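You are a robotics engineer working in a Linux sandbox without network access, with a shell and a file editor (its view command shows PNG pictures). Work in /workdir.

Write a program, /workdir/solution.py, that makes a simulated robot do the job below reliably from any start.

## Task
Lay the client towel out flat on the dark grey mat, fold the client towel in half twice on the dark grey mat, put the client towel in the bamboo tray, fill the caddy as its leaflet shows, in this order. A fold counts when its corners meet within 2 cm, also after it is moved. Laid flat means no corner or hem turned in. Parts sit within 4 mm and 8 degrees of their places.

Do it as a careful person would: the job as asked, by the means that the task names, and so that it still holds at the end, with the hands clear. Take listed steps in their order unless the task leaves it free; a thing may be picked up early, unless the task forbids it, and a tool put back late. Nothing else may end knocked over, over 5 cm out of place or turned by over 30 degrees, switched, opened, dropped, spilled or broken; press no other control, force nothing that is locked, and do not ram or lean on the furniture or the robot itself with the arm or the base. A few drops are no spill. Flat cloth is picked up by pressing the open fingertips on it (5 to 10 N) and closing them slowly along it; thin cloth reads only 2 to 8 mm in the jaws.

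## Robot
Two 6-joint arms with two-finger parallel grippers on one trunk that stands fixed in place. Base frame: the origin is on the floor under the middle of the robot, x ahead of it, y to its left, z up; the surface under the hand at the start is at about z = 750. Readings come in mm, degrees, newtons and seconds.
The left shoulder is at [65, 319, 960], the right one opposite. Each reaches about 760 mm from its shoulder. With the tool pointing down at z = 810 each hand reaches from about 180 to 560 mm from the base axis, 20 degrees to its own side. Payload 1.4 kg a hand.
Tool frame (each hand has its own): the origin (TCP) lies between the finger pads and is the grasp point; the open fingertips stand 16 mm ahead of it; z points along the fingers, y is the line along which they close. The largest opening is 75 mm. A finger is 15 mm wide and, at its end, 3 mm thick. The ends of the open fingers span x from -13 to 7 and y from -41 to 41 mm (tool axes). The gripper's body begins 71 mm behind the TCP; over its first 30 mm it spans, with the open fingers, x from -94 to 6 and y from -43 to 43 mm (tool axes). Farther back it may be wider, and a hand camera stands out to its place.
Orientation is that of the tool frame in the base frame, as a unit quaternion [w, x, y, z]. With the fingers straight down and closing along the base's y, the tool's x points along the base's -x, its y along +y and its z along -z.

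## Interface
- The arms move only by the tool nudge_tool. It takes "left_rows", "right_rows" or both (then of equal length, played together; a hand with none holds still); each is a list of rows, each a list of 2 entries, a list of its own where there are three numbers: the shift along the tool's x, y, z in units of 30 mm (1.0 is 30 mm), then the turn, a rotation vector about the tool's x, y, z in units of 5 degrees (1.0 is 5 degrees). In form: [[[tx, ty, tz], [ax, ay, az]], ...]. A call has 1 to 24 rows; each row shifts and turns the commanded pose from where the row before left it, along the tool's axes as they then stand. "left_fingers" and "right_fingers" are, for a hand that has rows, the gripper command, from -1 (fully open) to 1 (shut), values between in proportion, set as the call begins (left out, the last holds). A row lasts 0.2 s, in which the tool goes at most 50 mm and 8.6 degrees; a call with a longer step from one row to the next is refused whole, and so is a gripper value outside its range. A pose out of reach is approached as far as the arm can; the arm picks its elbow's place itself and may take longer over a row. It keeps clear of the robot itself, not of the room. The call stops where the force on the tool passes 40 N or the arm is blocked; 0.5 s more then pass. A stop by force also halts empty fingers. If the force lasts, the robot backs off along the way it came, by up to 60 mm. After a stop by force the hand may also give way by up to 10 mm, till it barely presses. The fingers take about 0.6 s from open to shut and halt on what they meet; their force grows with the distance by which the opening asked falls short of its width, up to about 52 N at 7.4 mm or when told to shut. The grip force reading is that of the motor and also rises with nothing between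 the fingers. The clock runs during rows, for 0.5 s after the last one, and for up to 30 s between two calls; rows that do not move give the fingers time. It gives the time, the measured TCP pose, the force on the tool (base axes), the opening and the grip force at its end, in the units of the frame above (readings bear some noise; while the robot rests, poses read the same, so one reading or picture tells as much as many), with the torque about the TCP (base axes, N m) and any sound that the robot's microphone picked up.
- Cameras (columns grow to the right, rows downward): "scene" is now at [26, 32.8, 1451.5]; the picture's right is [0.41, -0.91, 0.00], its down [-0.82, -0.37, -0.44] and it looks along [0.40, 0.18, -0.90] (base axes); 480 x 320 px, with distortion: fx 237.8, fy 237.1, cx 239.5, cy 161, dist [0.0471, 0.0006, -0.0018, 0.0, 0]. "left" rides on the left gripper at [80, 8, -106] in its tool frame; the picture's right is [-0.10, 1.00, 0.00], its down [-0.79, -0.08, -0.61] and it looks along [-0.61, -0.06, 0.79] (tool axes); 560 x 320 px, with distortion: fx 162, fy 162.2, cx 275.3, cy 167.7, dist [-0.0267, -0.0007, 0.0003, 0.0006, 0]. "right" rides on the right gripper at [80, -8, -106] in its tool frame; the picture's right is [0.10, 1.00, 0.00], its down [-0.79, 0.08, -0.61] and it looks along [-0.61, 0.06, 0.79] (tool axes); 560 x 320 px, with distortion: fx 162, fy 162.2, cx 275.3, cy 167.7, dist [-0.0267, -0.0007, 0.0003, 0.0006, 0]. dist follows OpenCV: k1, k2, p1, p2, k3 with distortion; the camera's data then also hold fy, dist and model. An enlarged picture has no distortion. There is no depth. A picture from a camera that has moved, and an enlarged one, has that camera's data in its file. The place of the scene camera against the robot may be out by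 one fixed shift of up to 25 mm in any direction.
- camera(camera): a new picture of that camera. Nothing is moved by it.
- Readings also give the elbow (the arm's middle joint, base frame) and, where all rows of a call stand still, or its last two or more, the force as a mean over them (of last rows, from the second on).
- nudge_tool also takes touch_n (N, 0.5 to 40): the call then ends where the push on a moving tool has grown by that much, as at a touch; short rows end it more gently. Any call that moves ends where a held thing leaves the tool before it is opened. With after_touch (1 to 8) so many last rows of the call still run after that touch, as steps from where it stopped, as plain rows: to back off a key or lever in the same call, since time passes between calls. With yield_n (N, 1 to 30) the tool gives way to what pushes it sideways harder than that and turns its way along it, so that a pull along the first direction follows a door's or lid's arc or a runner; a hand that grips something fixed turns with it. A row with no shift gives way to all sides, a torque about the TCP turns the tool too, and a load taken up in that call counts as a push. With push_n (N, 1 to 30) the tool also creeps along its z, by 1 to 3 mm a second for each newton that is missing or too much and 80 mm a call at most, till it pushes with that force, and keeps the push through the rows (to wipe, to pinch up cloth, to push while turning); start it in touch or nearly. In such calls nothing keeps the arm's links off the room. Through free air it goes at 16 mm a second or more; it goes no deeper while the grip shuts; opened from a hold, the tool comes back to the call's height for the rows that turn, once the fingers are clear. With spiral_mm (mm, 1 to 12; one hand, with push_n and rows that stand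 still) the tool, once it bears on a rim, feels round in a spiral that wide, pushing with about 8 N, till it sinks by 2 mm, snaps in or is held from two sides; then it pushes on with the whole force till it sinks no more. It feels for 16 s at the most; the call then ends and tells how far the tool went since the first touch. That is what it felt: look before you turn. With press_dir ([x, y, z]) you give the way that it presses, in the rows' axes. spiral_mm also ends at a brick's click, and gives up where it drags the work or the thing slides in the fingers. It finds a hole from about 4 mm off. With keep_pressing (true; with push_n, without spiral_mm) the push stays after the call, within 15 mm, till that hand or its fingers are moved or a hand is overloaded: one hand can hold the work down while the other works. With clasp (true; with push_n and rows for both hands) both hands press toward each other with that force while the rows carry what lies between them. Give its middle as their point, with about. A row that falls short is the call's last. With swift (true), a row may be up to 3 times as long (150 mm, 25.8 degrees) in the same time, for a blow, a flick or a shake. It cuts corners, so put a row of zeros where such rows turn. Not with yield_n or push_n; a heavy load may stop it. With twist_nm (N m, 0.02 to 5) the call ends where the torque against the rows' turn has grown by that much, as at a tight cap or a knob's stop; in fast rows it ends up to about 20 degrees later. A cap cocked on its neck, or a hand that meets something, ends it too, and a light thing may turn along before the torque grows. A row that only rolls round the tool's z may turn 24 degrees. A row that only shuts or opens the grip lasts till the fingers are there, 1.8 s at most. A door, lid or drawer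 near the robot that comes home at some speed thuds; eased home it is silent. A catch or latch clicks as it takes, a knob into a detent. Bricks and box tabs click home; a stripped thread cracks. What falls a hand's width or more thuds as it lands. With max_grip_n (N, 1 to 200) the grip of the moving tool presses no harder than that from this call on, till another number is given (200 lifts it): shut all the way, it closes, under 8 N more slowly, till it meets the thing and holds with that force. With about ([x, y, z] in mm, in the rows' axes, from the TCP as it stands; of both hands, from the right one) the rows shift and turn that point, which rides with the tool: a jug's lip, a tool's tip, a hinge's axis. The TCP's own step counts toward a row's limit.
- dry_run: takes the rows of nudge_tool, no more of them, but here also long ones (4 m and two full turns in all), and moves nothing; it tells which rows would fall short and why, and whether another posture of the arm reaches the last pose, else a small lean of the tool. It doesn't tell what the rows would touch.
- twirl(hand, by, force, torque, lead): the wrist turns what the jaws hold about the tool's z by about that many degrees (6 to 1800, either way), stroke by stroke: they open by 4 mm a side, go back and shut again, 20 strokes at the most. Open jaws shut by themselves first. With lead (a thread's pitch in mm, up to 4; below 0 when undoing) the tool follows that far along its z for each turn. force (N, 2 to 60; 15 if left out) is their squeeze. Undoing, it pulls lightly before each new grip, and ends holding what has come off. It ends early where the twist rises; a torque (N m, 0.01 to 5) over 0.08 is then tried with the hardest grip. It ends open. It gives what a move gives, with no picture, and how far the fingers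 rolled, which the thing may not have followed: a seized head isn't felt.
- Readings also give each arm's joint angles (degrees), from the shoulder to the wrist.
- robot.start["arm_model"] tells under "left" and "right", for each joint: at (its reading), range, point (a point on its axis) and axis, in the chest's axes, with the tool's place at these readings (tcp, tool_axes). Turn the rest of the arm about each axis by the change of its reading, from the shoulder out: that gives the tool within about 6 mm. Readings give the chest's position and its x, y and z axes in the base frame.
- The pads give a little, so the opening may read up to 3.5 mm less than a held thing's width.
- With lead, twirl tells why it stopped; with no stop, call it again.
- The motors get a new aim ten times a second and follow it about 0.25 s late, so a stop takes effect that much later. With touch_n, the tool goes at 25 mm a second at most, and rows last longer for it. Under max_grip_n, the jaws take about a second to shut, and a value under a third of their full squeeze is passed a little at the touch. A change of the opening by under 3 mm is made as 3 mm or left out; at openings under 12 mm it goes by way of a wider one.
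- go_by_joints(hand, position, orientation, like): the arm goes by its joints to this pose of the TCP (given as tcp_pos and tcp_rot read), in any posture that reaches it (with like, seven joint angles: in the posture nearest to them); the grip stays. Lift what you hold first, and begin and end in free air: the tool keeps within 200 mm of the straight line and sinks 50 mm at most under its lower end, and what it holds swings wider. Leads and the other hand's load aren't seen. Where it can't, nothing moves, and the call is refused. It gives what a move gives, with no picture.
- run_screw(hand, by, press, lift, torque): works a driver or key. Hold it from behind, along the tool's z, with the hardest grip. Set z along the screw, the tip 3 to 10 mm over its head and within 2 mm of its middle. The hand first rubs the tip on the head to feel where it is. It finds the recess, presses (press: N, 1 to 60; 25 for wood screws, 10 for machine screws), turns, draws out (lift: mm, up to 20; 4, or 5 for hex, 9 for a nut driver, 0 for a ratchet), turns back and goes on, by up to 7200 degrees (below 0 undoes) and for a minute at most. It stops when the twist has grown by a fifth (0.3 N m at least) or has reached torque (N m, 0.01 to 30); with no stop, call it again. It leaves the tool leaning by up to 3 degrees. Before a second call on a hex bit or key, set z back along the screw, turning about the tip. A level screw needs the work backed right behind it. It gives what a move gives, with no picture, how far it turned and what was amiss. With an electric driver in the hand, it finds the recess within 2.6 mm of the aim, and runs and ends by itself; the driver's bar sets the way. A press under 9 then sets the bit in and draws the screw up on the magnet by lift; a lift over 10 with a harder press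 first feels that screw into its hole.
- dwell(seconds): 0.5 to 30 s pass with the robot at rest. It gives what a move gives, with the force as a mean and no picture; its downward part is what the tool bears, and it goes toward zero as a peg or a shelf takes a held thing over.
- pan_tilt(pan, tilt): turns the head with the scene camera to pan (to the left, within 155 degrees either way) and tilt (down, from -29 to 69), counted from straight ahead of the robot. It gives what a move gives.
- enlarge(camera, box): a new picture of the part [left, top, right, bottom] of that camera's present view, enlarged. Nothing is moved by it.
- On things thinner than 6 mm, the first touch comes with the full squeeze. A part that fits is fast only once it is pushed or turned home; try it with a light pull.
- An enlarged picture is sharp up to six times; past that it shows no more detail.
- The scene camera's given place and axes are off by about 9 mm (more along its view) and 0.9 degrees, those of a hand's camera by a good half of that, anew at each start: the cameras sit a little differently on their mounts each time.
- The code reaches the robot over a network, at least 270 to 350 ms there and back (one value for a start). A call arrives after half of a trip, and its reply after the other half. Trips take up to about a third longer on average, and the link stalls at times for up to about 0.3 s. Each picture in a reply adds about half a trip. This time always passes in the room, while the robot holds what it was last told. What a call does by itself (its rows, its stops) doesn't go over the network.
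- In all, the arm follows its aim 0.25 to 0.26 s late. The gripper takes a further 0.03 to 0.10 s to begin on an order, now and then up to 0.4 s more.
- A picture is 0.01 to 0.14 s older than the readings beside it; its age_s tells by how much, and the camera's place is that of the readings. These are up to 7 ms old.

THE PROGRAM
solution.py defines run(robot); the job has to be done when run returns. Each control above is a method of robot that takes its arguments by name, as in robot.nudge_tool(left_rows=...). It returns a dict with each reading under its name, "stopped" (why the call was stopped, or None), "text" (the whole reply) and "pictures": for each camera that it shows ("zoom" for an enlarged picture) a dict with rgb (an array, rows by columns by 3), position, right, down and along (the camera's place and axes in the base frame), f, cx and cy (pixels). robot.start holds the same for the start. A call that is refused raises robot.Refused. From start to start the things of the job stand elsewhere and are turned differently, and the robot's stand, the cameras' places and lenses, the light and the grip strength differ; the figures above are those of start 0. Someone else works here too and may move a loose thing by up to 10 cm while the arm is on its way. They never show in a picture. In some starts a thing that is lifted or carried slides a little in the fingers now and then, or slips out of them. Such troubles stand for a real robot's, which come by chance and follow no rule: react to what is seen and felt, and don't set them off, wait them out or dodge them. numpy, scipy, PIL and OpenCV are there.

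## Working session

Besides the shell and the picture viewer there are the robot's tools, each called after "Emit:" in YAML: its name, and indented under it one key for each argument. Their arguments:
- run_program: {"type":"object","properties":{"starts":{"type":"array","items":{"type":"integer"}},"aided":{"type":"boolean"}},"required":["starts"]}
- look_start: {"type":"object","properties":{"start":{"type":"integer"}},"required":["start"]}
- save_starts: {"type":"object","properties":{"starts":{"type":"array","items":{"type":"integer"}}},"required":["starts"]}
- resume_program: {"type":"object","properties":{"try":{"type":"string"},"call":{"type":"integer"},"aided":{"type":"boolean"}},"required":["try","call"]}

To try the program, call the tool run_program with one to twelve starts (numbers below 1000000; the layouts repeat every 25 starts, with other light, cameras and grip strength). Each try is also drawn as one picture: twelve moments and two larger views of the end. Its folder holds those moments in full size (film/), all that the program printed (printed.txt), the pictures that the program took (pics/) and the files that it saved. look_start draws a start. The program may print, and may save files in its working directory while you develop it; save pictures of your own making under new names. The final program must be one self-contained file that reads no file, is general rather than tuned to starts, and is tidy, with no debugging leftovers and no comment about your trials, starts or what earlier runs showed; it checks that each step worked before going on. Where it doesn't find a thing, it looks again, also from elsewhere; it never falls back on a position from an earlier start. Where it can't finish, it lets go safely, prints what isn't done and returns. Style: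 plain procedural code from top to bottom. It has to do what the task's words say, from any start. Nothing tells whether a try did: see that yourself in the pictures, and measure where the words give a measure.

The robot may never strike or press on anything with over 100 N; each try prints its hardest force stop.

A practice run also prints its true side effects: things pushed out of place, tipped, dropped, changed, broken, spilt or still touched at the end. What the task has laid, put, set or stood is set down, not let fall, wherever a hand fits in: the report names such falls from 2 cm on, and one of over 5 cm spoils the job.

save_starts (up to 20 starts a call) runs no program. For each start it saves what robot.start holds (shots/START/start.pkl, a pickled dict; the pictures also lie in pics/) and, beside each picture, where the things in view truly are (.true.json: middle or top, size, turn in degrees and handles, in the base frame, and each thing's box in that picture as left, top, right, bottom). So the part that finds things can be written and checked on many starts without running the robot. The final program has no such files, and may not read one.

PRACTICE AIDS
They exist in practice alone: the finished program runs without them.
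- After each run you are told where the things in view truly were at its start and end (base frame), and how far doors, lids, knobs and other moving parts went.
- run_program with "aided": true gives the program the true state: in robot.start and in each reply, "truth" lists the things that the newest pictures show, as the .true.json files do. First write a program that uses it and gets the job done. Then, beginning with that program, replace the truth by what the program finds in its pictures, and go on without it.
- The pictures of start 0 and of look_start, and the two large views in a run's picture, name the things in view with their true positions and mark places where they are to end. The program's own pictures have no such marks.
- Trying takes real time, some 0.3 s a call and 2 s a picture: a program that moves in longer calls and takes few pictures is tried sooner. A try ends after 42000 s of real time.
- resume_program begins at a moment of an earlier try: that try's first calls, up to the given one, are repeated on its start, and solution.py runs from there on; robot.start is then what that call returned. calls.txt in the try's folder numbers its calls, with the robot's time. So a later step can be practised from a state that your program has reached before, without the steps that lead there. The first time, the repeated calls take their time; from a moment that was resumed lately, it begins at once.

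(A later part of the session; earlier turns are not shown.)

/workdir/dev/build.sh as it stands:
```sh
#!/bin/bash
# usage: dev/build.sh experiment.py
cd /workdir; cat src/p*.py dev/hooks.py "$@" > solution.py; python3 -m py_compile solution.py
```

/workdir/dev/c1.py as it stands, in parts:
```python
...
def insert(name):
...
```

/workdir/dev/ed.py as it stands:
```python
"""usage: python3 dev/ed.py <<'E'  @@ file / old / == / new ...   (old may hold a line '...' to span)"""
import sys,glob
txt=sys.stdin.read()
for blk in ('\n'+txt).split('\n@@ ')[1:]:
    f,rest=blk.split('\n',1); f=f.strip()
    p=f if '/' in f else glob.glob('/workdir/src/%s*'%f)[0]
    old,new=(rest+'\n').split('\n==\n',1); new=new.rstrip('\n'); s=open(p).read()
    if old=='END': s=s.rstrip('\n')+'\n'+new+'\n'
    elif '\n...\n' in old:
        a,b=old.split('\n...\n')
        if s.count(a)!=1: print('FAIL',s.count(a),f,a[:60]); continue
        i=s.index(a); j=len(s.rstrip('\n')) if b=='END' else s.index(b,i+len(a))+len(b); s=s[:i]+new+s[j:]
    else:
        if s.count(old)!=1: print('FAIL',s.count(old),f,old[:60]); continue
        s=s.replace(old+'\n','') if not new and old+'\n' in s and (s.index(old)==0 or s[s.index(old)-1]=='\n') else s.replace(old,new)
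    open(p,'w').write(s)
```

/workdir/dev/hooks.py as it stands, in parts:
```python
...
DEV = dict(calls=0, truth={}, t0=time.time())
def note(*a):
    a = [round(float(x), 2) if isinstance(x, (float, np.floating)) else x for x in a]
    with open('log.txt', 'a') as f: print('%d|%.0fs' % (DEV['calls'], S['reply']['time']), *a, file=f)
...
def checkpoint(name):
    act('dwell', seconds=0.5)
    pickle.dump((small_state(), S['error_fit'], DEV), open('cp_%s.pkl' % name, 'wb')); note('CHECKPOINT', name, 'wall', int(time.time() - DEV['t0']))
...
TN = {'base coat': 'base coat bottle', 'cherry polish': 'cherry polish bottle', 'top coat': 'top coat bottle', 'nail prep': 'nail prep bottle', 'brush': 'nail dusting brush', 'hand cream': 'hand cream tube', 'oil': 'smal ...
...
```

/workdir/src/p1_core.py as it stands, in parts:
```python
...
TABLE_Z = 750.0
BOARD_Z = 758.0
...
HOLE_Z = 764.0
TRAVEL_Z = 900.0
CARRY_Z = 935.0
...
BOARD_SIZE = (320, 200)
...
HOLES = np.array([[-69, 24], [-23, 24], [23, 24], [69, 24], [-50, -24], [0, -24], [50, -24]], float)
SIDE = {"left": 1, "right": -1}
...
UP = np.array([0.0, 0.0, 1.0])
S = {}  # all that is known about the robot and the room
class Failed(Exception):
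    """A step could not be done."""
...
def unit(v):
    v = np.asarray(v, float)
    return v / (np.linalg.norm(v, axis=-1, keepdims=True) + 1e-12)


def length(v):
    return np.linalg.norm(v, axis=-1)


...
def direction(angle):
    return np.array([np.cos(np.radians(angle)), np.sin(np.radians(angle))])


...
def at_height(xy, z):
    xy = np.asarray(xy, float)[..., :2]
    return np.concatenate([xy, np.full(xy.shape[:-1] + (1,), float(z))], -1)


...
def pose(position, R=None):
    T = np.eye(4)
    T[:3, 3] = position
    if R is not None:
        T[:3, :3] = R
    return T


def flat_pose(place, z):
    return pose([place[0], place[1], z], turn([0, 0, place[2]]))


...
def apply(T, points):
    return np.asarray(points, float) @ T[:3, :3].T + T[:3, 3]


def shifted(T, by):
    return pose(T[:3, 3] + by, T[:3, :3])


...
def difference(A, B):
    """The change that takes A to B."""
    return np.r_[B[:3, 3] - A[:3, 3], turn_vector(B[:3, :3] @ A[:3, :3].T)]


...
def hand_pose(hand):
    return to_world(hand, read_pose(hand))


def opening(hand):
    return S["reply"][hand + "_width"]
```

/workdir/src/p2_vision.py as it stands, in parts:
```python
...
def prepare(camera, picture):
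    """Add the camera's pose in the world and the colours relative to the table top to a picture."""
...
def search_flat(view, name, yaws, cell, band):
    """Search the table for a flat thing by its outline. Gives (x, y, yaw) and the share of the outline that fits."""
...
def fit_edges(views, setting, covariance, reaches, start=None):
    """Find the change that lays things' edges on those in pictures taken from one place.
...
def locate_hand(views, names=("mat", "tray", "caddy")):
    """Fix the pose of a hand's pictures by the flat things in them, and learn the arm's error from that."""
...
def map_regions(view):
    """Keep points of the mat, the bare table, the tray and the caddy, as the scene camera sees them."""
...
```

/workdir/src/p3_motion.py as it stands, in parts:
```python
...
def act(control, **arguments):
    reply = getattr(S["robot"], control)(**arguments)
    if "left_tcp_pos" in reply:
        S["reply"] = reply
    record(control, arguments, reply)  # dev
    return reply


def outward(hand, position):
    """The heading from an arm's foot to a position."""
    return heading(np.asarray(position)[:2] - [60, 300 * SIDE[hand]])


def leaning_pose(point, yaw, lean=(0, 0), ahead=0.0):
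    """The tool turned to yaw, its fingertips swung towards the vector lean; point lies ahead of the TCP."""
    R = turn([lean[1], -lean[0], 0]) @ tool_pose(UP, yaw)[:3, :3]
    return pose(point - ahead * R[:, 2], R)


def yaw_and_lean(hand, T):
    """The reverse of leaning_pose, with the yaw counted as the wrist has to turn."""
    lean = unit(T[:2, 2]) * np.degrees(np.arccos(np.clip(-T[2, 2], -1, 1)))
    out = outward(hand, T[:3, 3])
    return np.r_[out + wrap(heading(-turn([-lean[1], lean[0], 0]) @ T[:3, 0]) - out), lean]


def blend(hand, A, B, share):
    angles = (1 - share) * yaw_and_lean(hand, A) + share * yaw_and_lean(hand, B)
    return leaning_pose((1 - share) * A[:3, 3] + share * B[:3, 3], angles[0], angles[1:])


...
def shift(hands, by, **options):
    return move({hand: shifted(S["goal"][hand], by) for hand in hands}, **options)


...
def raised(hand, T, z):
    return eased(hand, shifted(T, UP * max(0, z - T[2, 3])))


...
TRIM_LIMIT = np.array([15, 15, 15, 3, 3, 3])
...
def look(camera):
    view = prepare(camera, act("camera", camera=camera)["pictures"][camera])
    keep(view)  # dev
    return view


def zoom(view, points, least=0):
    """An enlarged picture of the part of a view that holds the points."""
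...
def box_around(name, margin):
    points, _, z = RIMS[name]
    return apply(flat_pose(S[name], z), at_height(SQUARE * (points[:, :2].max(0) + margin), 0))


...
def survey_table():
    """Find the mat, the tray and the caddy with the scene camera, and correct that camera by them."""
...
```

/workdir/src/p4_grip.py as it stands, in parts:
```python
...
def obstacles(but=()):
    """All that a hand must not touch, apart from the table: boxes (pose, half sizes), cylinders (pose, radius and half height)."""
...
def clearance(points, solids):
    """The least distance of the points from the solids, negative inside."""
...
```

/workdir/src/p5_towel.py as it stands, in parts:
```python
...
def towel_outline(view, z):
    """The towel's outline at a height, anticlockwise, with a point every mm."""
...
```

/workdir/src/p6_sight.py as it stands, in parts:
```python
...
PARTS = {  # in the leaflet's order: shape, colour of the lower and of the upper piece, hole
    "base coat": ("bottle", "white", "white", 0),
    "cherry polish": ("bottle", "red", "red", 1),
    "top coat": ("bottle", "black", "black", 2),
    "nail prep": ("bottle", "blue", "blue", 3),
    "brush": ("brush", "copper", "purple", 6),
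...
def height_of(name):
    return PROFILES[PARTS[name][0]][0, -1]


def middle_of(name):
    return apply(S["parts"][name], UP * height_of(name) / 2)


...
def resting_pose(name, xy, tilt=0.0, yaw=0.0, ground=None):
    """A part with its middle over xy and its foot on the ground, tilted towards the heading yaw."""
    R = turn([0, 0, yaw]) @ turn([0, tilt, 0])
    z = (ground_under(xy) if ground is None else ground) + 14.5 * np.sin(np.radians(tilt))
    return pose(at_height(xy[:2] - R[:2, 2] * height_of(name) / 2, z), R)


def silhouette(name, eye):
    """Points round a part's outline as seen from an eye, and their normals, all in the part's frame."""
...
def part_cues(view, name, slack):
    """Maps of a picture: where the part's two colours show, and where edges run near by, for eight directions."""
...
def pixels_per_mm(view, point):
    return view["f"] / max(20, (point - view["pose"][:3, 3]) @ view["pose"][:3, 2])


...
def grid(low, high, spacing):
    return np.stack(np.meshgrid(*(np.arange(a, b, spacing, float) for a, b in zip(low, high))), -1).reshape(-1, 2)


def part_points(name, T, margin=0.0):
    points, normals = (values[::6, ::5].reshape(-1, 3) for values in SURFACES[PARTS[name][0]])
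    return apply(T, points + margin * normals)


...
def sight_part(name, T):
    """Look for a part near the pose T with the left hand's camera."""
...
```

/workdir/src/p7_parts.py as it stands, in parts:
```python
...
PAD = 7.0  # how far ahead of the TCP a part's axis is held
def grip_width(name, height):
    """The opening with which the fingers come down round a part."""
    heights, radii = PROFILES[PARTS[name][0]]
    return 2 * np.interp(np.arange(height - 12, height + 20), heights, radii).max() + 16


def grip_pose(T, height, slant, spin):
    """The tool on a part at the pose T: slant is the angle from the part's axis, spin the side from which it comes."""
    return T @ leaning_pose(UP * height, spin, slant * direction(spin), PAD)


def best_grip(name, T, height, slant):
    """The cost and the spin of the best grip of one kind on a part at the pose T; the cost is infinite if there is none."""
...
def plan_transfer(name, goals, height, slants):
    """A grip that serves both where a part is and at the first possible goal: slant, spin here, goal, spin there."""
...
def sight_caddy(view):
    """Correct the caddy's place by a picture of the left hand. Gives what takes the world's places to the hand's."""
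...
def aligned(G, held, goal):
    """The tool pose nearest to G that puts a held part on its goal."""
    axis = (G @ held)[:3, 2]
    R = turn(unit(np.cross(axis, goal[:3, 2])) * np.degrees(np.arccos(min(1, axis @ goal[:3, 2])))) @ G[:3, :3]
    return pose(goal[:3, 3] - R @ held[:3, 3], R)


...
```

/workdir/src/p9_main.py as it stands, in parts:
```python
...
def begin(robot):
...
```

```bash
cd /workdir && grep -h "as much as was asked" runs/016_start5/calls.txt | head -2 | cut -c1-200; python3 dev/ed.py <<'E'
@@ p3
def plan_rows(paths, step):
==
def plan_rows(paths, step, soft):
@@ p3
    return aims
==
    last = max(length(poses[-1][:3, 3] - poses[-2][:3, 3]) for poses in aims.values())
    while soft and last > 0.8:
        last /= 2
        for hand, poses in aims.items():
            poses.insert(-1, blend(hand, poses[-2], poses[-1], 0.5))
    return aims
@@ p3
def move(paths, step=30, hold=0, width=None, **options):
    """Take one or both hands through poses in the world. Returns whether the move ended at a touch."""
==
def move(paths, step=30, hold=0, width=None, soft=False, **options):
    """Take one or both hands through poses in the world, if soft with a slow end. Returns whether they met a touch."""
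@@ p3
plan_rows(paths, step).items()
==
plan_rows(paths, step, soft).items()
@@ p3
            if "touch_n" not in options:
==
            if "as much as was asked" not in reply["stopped"]:
@@ p3
def come_down(
...
def travel(
==
def come_down(hand, T, point, tolerance):
    """Bring a point of the tool exactly to its place. The same run-in is repeated, so that friction acts the same each time."""
    for gain in (1, 0.8, 0.6, 0.6, 0):
        if S["goal"][hand][2, 3] < T[2, 3] + 8:
            move({hand: shifted(T, 12 * UP)}, step=7)
        move({hand: [shifted(T, z * UP) for z in (8, 4, 0)]}, step=14, soft=True)
        miss = apply(T, point) - apply(hand_pose(hand), point)
        note("   come", -miss)  # dev
        if length(miss * [1, 1, 0.5]) < tolerance:
            return
        S["trim"][hand] = np.clip(S["trim"][hand] + gain * difference(hand_pose(hand), T), -TRIM_LIMIT, TRIM_LIMIT)


def travel(
@@ p3
step=42, width=width)
==
step=42, width=width, soft=True)
@@ p3
def park(
==
def drawn_back(T, z):
    """T drawn back along the fingers to a height, so that the hand's camera has T's place in view."""
    rise = max(0, z - T[2, 3])
    back = -T[:2, 2] * rise / max(-T[2, 2], 0.3)
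    return shifted(T, at_height(unit(back) * min(length(back), 70), rise))


def park(
@@ p3
def calibrate_hand(
==
def find_again(view, name):
    """Follow the tray or the caddy to where it now stands, with the scene camera."""
    place, score = search_flat(view, name, S[name][2] + np.arange(-60, 61, 4), 2.5, 5)
    note("again", name, S[name], place, score)  # dev
    if score < 0.15:
        raise Failed("the %s is not in sight" % name)
    S[name] = place
    close = zoom(view, box_around(name, 25))
    S[name] = place + fit_edges([close], lambda change: (close["pose"], {name: place + change}),
                                np.diag([5.0, 5, 3]) ** 2, (9, 6, 4, 3))[0]


def calibrate_hand(
@@ p3
        shift([hand], 0, hold=1)
        views.append
==
        views.append
@@ p4
              ("caddy", flat
==
              ("board", flat_pose(S["board"], BOARD_Z - 8), [BOARD_SIZE[0] / 2, BOARD_SIZE[1] / 2, 8]),
              ("caddy", flat
@@ p6
np.divide(BOARD_SIZE, 2) + 2)
==
np.divide(BOARD_SIZE, 2) + 7)
@@ p6
def match_part(view, cues, name, T, shifts):
    """How well a part at the pose T, moved by each of the shifts, explains a picture (0 to 1)."""
==
def match_part(view, cues, name, T, shifts, above=-1):
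    """How well a part above some height, at the pose T moved by each of the shifts, explains a picture (0 to 1)."""
@@ p6
    points, normals = (values[::3] for values in silhouette(name, apply(np.linalg.inv(T), view["pose"][:3, 3])))
==
    points, normals = silhouette(name, apply(np.linalg.inv(T), view["pose"][:3, 3]))
    points, normals = points[points[:, 2] > above][::3], normals[points[:, 2] > above][::3]
@@ p6
obstacles(["towel"])) > -5]
==
obstacles(["towel", "board"])) > -5]
@@ p6
if match[0] > 0.75 * matches[0][0]]
==
if match[0] > (0.7 if name == "base coat" else 0.85) * matches[0][0]]
@@ p6
    park()
    view, y = look("scene"), S["mat"][1]
==
    park()
    view, y = look("scene"), S["mat"][1]
    find_again(view, "caddy")
    S["board"] = search_flat(view, "board", range(-60, 61, 2), 3, 6)[0]
    close = zoom(view, [box_around("caddy", 10) + z * UP for z in (0, 70)])
    S["parts"] = {name: hole_pose(name) for name in PARTS if sits_in_hole(close, name)}
    S["placed"] = set(S["parts"])
    if len(S["placed"]) == len(PARTS):
        return
@@ p6
def find_parts(names):
    """Search the table to the left for parts with the scene camera; doubtful matches get a closer look."""
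==
def hole_pose(name):
    return pose(apply(flat_pose(S["caddy"], HOLE_Z), at_height(HOLES[PARTS[name][3]], 0)))


def sits_in_hole(view, name):
    T = hole_pose(name)
    cues = part_cues(view, name, 0.8 * pixels_per_mm(view, T[:3, 3]))
    score = match_part(view, cues, name, T, at_height(grid((-3, -3), (4, 4), 1), 0), above=height_of(name) - 28).max()
    note("   in hole", name, score)  # dev
    return score > 0.55


def find_parts():
    """Find the caddy and all its parts with the scene camera; doubtful matches get a closer look."""
@@ p6
    for name in sorted(names, key=lambda name: name == "base coat"):
        S["parts"].pop(name, None)
==
    for name in [name for name in reversed(PARTS) if name not in S["placed"]]:
@@ p3
            view = prepare("scene", view)
            S["board"] = search_flat(view, "board", range(-40, 41, 2), 3, 6)[0]
            map_regions(view)
==
            map_regions(prepare("scene", view))
@@ p7
def hole_pose(name):
...
def measure_held(
==
def free_spots(name, least_y):
    """Level places left of a line where there is room for a part, the roomiest and handiest first."""
    spots = grid((215, least_y), (500, S["mat"][1] + 520), 15)
    gaps = clearance(at_height(spots, TABLE_Z + 15)[:, None], obstacles([name, "board"]))
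    from_edge = (abs(apply(np.linalg.inv(flat_pose(S["board"], 0)), at_height(spots, 0))[:, :2]) - np.divide(BOARD_SIZE, 2)).max(1)
    costs = abs(length(spots - [60, 300]) - 350) / 6 + abs(spots[:, 1] - S["mat"][1] - 60) / 20 - np.minimum(gaps, 110)
    chosen = []
    for k in np.argsort(costs):
        if len(chosen) < 6 and gaps[k] > 30 and abs(from_edge[k]) > 25 and all(length(spots[k] - spot) > 40 for spot in chosen):
            chosen.append(spots[k])
    return chosen


def lying_goals(name, spots):
    """Poses in which a part can be laid down so that it can then be stood up."""
    for spot in spots:
        for yaw in outward("left", spot) + np.array([-105, 105, -90, 90, -135, 135, 180, -60, 60]):
            T = resting_pose(name, spot, 90, yaw)
            if clearance(part_points(name, T), obstacles([name])) > 10 and any(
                    best_grip(name, T, GRIP_HEIGHTS[PARTS[name][0]][1], slant)[0] < 30 for slant in RAISING_SLANTS):
                yield T


def plan_step(name, goals):
    """The next transfer that brings a part nearer to standing at one of the goals: stand it up, or turn it so that it can be."""
    top, middle = GRIP_HEIGHTS[PARTS[name][0]]
    spots = free_spots(name, S["mat"][1] - 100)
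    standing = [resting_pose(name, spot) for spot in spots]
    if S["parts"][name][2, 2] > 0.95:
        return plan_transfer(name, goals, top, UPRIGHT_SLANTS) or plan_transfer(name, standing, top, UPRIGHT_SLANTS)
    return (plan_transfer(name, [goal for goal in goals if goal[2, 3] < HOLE_Z] + standing, middle, RAISING_SLANTS)
            or plan_transfer(name, lying_goals(name, spots), middle, LYING_SLANTS))


def measure_held(
@@ p7
GRIP_HEIGHTS = {"bottle": (58, 26), "tube": (64, 42), "brush": (62, 22)}  # near the top, and near the middle
==
GRIP_HEIGHTS = {"bottle": (58, 29), "tube": (64, 46), "brush": (62, 26)}  # near the top, and near the middle
UPRIGHT_SLANTS = [20, 25, 15, 30, 10, 35, 40, 0, 45, 50]
RAISING_SLANTS = [-45, 55, -50, 50, -40, 60]
LYING_SLANTS = [90, -90, 100, -100, 80, -80, 110, -110, 70, -70, 120, -120, 60, -60, 130, -130]
@@ p7
    """A grip that serves both where a part is and at the first possible goal: slant, spin here, goal, spin there."""
==
    """A grip that serves both where a part is and at the first possible goal, with the tool's pose at either end."""
@@ p7
            return slant, picks[slant][1], goal, places[slant][1]
==
            return {"height": height, "slant": slant, "goal": goal, "take": grip_pose(S["parts"][name], height, slant, picks[slant][1]),
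                    "put": grip_pose(goal, height, slant, places[slant][1])}
@@ p7
Gives a score and that pose."""
==
"""
@@ p7
    return score, np.linalg.inv(tool) @ T
==
    return np.linalg.inv(tool) @ T if score > 0.25 else held
@@ p7
    if counts["caddy"] < 45:
        raise Failed("the caddy is not where it was")
==
    if counts["caddy"] < 45:
        return None
@@ p7
def take_part(
...
END
==
def take_part(name, plan):
    """Close the fingers on a part and lift it. Gives its pose in the tool's frame."""
    G, height = plan["take"], plan["height"]
    move({"left": [raised("left", G, 865), shifted(G, 40 * UP)]}, width=grip_width(name, height))
    come_down("left", shifted(G, 28 * UP), UP * PAD, 2.5)
    if move({"left": G}, step=5, soft=True, touch_n=12) and length(difference(G, hand_pose("left"))[:3]) > 6:
        raise Failed("the fingers met something on their way to the " + name)
    shift(["left"], 0, hold=6, width=0, max_grip_n=20)
    note("grip", name, yaw_and_lean("left", G), difference(G, hand_pose("left")), "w", opening("left"))  # dev
    if not -8 < opening("left") - (grip_width(name, height) - 16) < 4:
        raise Failed("the fingers did not get hold of the " + name)
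    held = np.linalg.inv(hand_pose("left")) @ S["parts"].pop(name)
    held[1, 3] -= apply(held, UP * height)[1]
    shift(["left"], 45 * UP, step=10)
    return held


def lower_part(P, held):
    """Lower a held part until it stands. Gives how much higher than at the tool pose P it has come to rest."""
    for _ in range(2):
        move({"left": shifted(P, -2.5 * UP)}, step=2.5, touch_n=7)
        excess = (hand_pose("left") @ held)[2, 3] - (P @ held)[2, 3]
        note("   lowered", (hand_pose("left") @ held)[:3, 3] - (P @ held)[:3, 3], S["reply"]["left_ft_force"])  # dev
        if excess < 3 or excess > 13:
            break
    return excess


def release_part(name, T):
    shift(["left"], 0, hold=2, width=opening("left") + 16)
    shift(["left"], 45 * UP, step=10)
    S["parts"][name] = T


def set_down(name, goal, G, held):
    travel("left", drawn_back(G, 915), z=CARRY_Z)
    view = look("left")
    locate_hand([view])
    held = measure_held(name, view, held)
    P = aligned(G, held, goal)
    move({"left": [raised("left", P, 915), shifted(P, 25 * UP)]})
    come_down("left", shifted(P, 7 * UP), held[:3, 3], 4)
    lower_part(P, held)
    release_part(name, goal)


def set_in_hole(name, G, held):
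    """Put a held part into its hole. Where that fails, the hand is raised again with the part in it."""
    for nudge in (0, 0, -2, 2):
        travel("left", drawn_back(G, 915), z=915)
        view = look("left")
        locate_hand([view])
        held, fix = measure_held(name, view, held), sight_caddy(view)
        if fix is None:
            return False
        P = aligned(G, held, fix @ hole_pose(name))
        move({"left": [raised("left", P, 915), shifted(P, 45 * UP)]}, step=20)
        come_down("left", shifted(P, 30 * UP), held[:3, 3], 3)
        nearer = sight_caddy(look("left"))
        P = aligned(G, held, (fix if nearer is None else nearer) @ hole_pose(name))
        P = shifted(P, nudge * unit(at_height(P[:3, 0], 0)))
        come_down("left", shifted(P, 21.5 * UP), held[:3, 3], 1)
        if lower_part(P, held) < 6:
            release_part(name, hole_pose(name))
            return True
    return False


def advance_part(name, goals):
    """Look at a part from near by and make one transfer with it. Returns whether it has reached one of the goals."""
    plan, middle = plan_step(name, goals), middle_of(name)
    out = outward("left", middle)
    travel("left", drawn_back(plan["take"] if plan else leaning_pose(middle, out, 25 * direction(out)), 895), width=75)
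    T = sight_part(name, S["parts"][name])
    if T is None:
        raise Failed("the %s is not where it was" % name)
    S["parts"][name], earlier = T, plan
    plan = plan_step(name, goals)
    if plan is None:
        raise Failed("there is no room to grip the " + name)
    note("plan", name, plan["height"], plan["slant"], yaw_and_lean("left", plan["take"]), plan["goal"][:3, 3], plan["goal"][:3, 2], yaw_and_lean("left", plan["put"]))  # dev
    if earlier is None or length(difference(earlier["take"], plan["take"])) > 25:
        travel("left", drawn_back(plan["take"], 895))
        locate_hand([look("left")])
    held = take_part(name, plan)
    if plan["goal"][2, 3] != HOLE_Z:
        set_down(name, plan["goal"], plan["put"], held)
        return any(plan["goal"] is goal for goal in goals)
    move({"left": raised("left", S["goal"]["left"], CARRY_Z)})
    if set_in_hole(name, plan["put"], held):
        return True
    goal = resting_pose(name, free_spots(name, S["mat"][1] - 100)[0])
    spin = best_grip(name, goal, plan["height"], plan["slant"])[1]
    set_down(name, goal, grip_pose(goal, plan["height"], plan["slant"], spin), held)
    raise Failed("the %s did not go into its hole" % name)


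def back_off():
    """After a mishap: open the hands where they are and raise them."""
    for hand in SIDE:
        if S["goal"][hand][2, 3] < TRAVEL_Z or opening(hand) < 35:
            shift([hand], 0, hold=2, width=min(75, opening(hand) + 16))
            move({hand: raised(hand, S["goal"][hand], TRAVEL_Z)}, step=15)


def fill_caddy():
    for _ in range(12):
        find_parts()
        if len(S["placed"]) == len(PARTS):
            return
        try:
            for name in PARTS:
                if name in S["parts"] and name not in S["placed"]:
                    if not any(advance_part(name, [hole_pose(name)]) for _ in range(5)):
                        raise Failed("the %s could not be brought to the caddy" % name)
                    result(name)  # dev
        except Failed as trouble:
            print("Looking again, because", trouble)
            note("TROUBLE", trouble)  # dev
            back_off()
    raise Failed("not in the caddy: " + ", ".join(name for name in PARTS if name not in S["placed"]))


def clear_mat():
    """Stand the parts that are on the mat, where the towel would sweep over them, out of its way."""
    for _ in range(5):
        find_parts()
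        S["heap"] = towel_outline(look("scene"), TABLE_Z + 20)
        names = [name for name in S["parts"] if middle_of(name)[1] < S["mat"][1] + (235 if S["parts"][name][2, 2] > 0.95 else 265)]
        if not names:
            break
        try:
            for name in names:
                for _ in range(4):
                    if advance_part(name, [resting_pose(name, spot) for spot in free_spots(name, S["mat"][1] + 310)]):
                        break
        except Failed as trouble:
            print("Looking again, because", trouble)
            note("TROUBLE", trouble)  # dev
            back_off()
    S["heap"] = None
@@ dev/hooks.py
END
==
def result(name):
    t = DEV['truth']
    if t:
        act('camera', camera='left'); c = t['manicure caddy']
        note('RESULT', name, np.array(t[TN[name]]['centre']) - apply(flat_pose(c['centre'][:2] + [S['caddy'][2]], 0), at_height(HOLES[PARTS[name][3]], 0)) - UP * height_of(name) / 2, t[TN[name]]['tilt'], c['centre'])
E
sed -i 's/camera\. """/camera."""/' src/p7_parts.py
cat > dev/c2.py <<'E'

def run(robot):
    begin(robot)
    try:
        survey_table()
        y = S["mat"][1]
        calibrate_hand("left", [(300, y + 50, 920, 0, 0), (380, y + 300, 930, 35, 0), (480, y, 900, 0, 15),
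                                (380, y + 80, 900, -70, 0), (380, y - 80, 900, 60, 0)])
        checkpoint('cal'); clear_mat(); checkpoint('clear')
        S["heap"] = towel_outline(look("scene"), TABLE_Z + 20)
        fill_caddy(); note('DONE')
    except Exception:
        note(traceback.format_exc()[-600:])
E
dev/build.sh dev/c2.py
```

```text
(no output)
```

Emit:
run_program:
  starts: [13,17,8]
  aided: true

```text
start 13: the program ran to its end; ended at 1493 s after 701 calls; force stops 1, the hardest at 40 N; side effects: none; picture: runs/019_start13/film.png
truly, at the start (base frame, mm): client towel middle [329.0, 176.0, 779.0], its own corners [[227.0, 159.0, 753.0], [357.0, 186.0, 753.0], [467.0, 171.0, 753.0], [226.0, 172.0, 792.0]], 18% lying open; dark grey mat top [380.0, 250.0, 750.0], turned -90.0 degrees; bamboo tray top [365.0, -53.0, 754.0], turned -79.0 degrees; manicure caddy middle [439.0, 519.0, 770.0], turned -1.0 degrees; base coat bottle middle [339.0, 772.0, 789.0], turned -161.0 degrees; cherry polish bottle middle [208.0, 588.0, 797.0], turned -90.0 degrees; top coat bottle middle [410.0, 627.0, 797.0], turned -39.0 degrees; nail prep bottle middle [556.0, 616.0, 780.0], turned -20.0 degrees; small oil bottle middle [280.0, 756.0, 764.0], turned -1.0 degrees; hand cream tube middle [281.0, 438.0, 763.0], turned -174.0 degrees; nail dusting brush middle [319.0, 635.0, 796.0], turned 147.0 degrees; bamboo tray middle [365.0, -53.0, 760.0], turned -79.0 degrees; caddy board middle [355.0, 600.0, 754.0], turned -90.0 degrees
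truly, at the end (base frame, mm): client towel middle [329.0, 176.0, 779.0], its own corners [[227.0, 159.0, 753.0], [357.0, 186.0, 753.0], [467.0, 171.0, 753.0], [226.0, 172.0, 792.0]], 18% lying open; dark grey mat top [380.0, 250.0, 750.0], turned -90.0 degrees; bamboo tray top [365.0, -53.0, 754.0], turned -79.0 degrees; manicure caddy middle [438.0, 519.0, 770.0], turned -1.0 degrees; base coat bottle middle [370.0, 543.0, 803.0], turned -177.0 degrees; cherry polish bottle middle [399.0, 527.0, 796.0], turned -59.0 degrees; top coat bottle middle [461.0, 542.0, 803.0], turned -46.0 degrees; nail prep bottle middle [508.0, 541.0, 803.0], turned -14.0 degrees; small oil bottle middle [414.0, 504.0, 796.0], turned -53.0 degrees; hand cream tube middle [440.0, 494.0, 807.0], turned -80.0 degrees; nail dusting brush middle [487.0, 494.0, 802.0], turned 127.0 degrees; caddy leaflet middle [696.0, 629.0, 883.0], turned -89.0 degrees; caddy board middle [355.0, 600.0, 754.0], turned -90.0 degrees; bamboo tray middle [365.0, -53.0, 760.0], turned -79.0 degrees
Looking again, because there is no room to grip the base coat
Looking again, because there is no room to grip the base coat
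Looking again, because a move was stopped: stopped in row 4 (left hand): the force on the tool passed its limit at 40 N (the readings are from after the stop); the commanded pose is now the measured one
Looking again, because there is no room to grip the base coat
Looking again, because there is no room to grip the base coat
Looking again, because the fingers did not get hold of the base coat
Looking again, because the base coat is not where it was
Looking again, because the fingers met something on their way to the base coat
Looking again, because there is no room to grip the base coat
Looking again, because there is no room to grip the base coat
Looking again, because there is no room to grip the base coat

start 17: the program ran to its end; ended at 1483 s after 691 calls; force stops 0; side effects: none; picture: runs/019_start17/film.png
truly, at the start (base frame, mm): client towel middle [327.0, 131.0, 778.0], its own corners [[224.0, 110.0, 753.0], [354.0, 141.0, 753.0], [470.0, 123.0, 753.0], [219.0, 128.0, 789.0]], 19% lying open; dark grey mat top [380.0, 250.0, 750.0], turned -90.0 degrees; bamboo tray top [374.0, -67.0, 754.0], turned -67.0 degrees; manicure caddy middle [428.0, 552.0, 770.0], turned 90.0 degrees; base coat bottle middle [334.0, 585.0, 797.0], turned 132.0 degrees; cherry polish bottle middle [570.0, 556.0, 764.0], turned -89.0 degrees; top coat bottle middle [578.0, 636.0, 764.0], turned -93.0 degrees; nail prep bottle middle [200.0, 621.0, 797.0], turned -100.0 degrees; small oil bottle middle [336.0, 515.0, 797.0], turned -139.0 degrees; hand cream tube middle [316.0, 767.0, 763.0], turned -5.0 degrees; nail dusting brush middle [332.0, 683.0, 796.0], turned -88.0 degrees; bamboo tray middle [374.0, -67.0, 760.0], turned -67.0 degrees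; caddy board middle [355.0, 600.0, 754.0], turned -90.0 degrees
truly, at the end (base frame, mm): client towel middle [327.0, 131.0, 778.0], its own corners [[224.0, 110.0, 753.0], [354.0, 141.0, 753.0], [470.0, 123.0, 753.0], [219.0, 128.0, 789.0]], 19% lying open; dark grey mat top [380.0, 250.0, 750.0], turned -90.0 degrees; bamboo tray top [374.0, -67.0, 754.0], turned -67.0 degrees; manicure caddy middle [428.0, 552.0, 770.0], turned 90.0 degrees; base coat bottle middle [406.0, 483.0, 803.0], turned 109.0 degrees; cherry polish bottle middle [404.0, 528.0, 803.0], turned -4.0 degrees; top coat bottle middle [404.0, 575.0, 803.0], turned -5.0 degrees; nail prep bottle middle [404.0, 622.0, 803.0], turned -111.0 degrees; small oil bottle middle [452.0, 501.0, 803.0], turned -80.0 degrees; hand cream tube middle [453.0, 552.0, 806.0], turned -36.0 degrees; nail dusting brush middle [451.0, 601.0, 802.0], turned -129.0 degrees; caddy board middle [355.0, 600.0, 754.0], turned -90.0 degrees; bamboo tray middle [374.0, -67.0, 760.0], turned -67.0 degrees
Looking again, because there is no room to grip the base coat
Looking again, because there is no room to grip the base coat
Looking again, because there is no room to grip the base coat
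Looking again, because there is no room to grip the base coat
Looking again, because there is no room to grip the base coat
Looking again, because there is no room to grip the base coat
Looking again, because there is no room to grip the base coat
Looking again, because there is no room to grip the base coat
Looking again, because the base coat is not where it was
Looking again, because the fingers met something on their way to the base coat

start 8: the program ran to its end; ended at 1384 s after 666 calls; force stops 0; side effects: none; picture: runs/019_start8/film.png
truly, at the start (base frame, mm): client towel middle [295.0, 214.0, 779.0], its own corners [[227.0, 134.0, 753.0], [308.0, 243.0, 753.0], [414.0, 310.0, 753.0], [214.0, 134.0, 781.0]], 20% lying open; dark grey mat top [380.0, 250.0, 750.0], turned -90.0 degrees; bamboo tray top [394.0, 2.0, 754.0], turned -70.0 degrees; manicure caddy middle [498.0, 623.0, 770.0], turned 103.0 degrees; base coat bottle middle [205.0, 758.0, 764.0], turned -180.0 degrees; cherry polish bottle middle [332.0, 683.0, 797.0], turned 128.0 degrees; top coat bottle middle [388.0, 570.0, 797.0], turned -9.0 degrees; nail prep bottle middle [200.0, 591.0, 797.0], turned 81.0 degrees; small oil bottle middle [281.0, 583.0, 797.0], turned 21.0 degrees; hand cream tube middle [283.0, 525.0, 800.0], turned -65.0 degrees; nail dusting brush middle [368.0, 464.0, 765.0], turned 175.0 degrees; bamboo tray middle [394.0, 2.0, 760.0], turned -70.0 degrees; caddy board middle [350.0, 602.0, 754.0], turned -90.0 degrees
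truly, at the end (base frame, mm): client towel middle [295.0, 214.0, 779.0], its own corners [[227.0, 134.0, 753.0], [308.0, 243.0, 753.0], [414.0, 310.0, 753.0], [214.0, 134.0, 781.0]], 20% lying open; dark grey mat top [380.0, 250.0, 750.0], turned -90.0 degrees; bamboo tray top [394.0, 2.0, 754.0], turned -70.0 degrees; manicure caddy middle [499.0, 623.0, 770.0], turned 103.0 degrees; base coat bottle middle [491.0, 552.0, 803.0], turned -117.0 degrees; cherry polish bottle middle [481.0, 595.0, 803.0], turned 148.0 degrees; top coat bottle middle [470.0, 640.0, 803.0], turned 40.0 degrees; nail prep bottle middle [459.0, 684.0, 803.0], turned 110.0 degrees; small oil bottle middle [281.0, 583.0, 797.0], turned 21.0 degrees; hand cream tube middle [377.0, 448.0, 792.0], turned -100.0 degrees; nail dusting brush middle [511.0, 678.0, 802.0], turned -133.0 degrees; caddy board middle [350.0, 602.0, 754.0], turned -90.0 degrees; caddy leaflet middle [767.0, 564.0, 883.0], turned -80.0 degrees; bamboo tray middle [394.0, 2.0, 760.0], turned -70.0 degrees
Looking again, because the hand cream did not go into its hole
Looking again, because the fingers did not get hold of the base coat
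Looking again, because the base coat is not where it was
Looking again, because the base coat is not where it was
Looking again, because the base coat is not where it was
Looking again, because the base coat is not where it was
Looking again, because there is no room to grip the base coat
Looking again, because the base coat is not where it was
Looking again, because the base coat is not where it was
Looking again, because the base coat is not where it was
Looking again, because the base coat is not where it was
Looking again, because the base coat is not where it was
```

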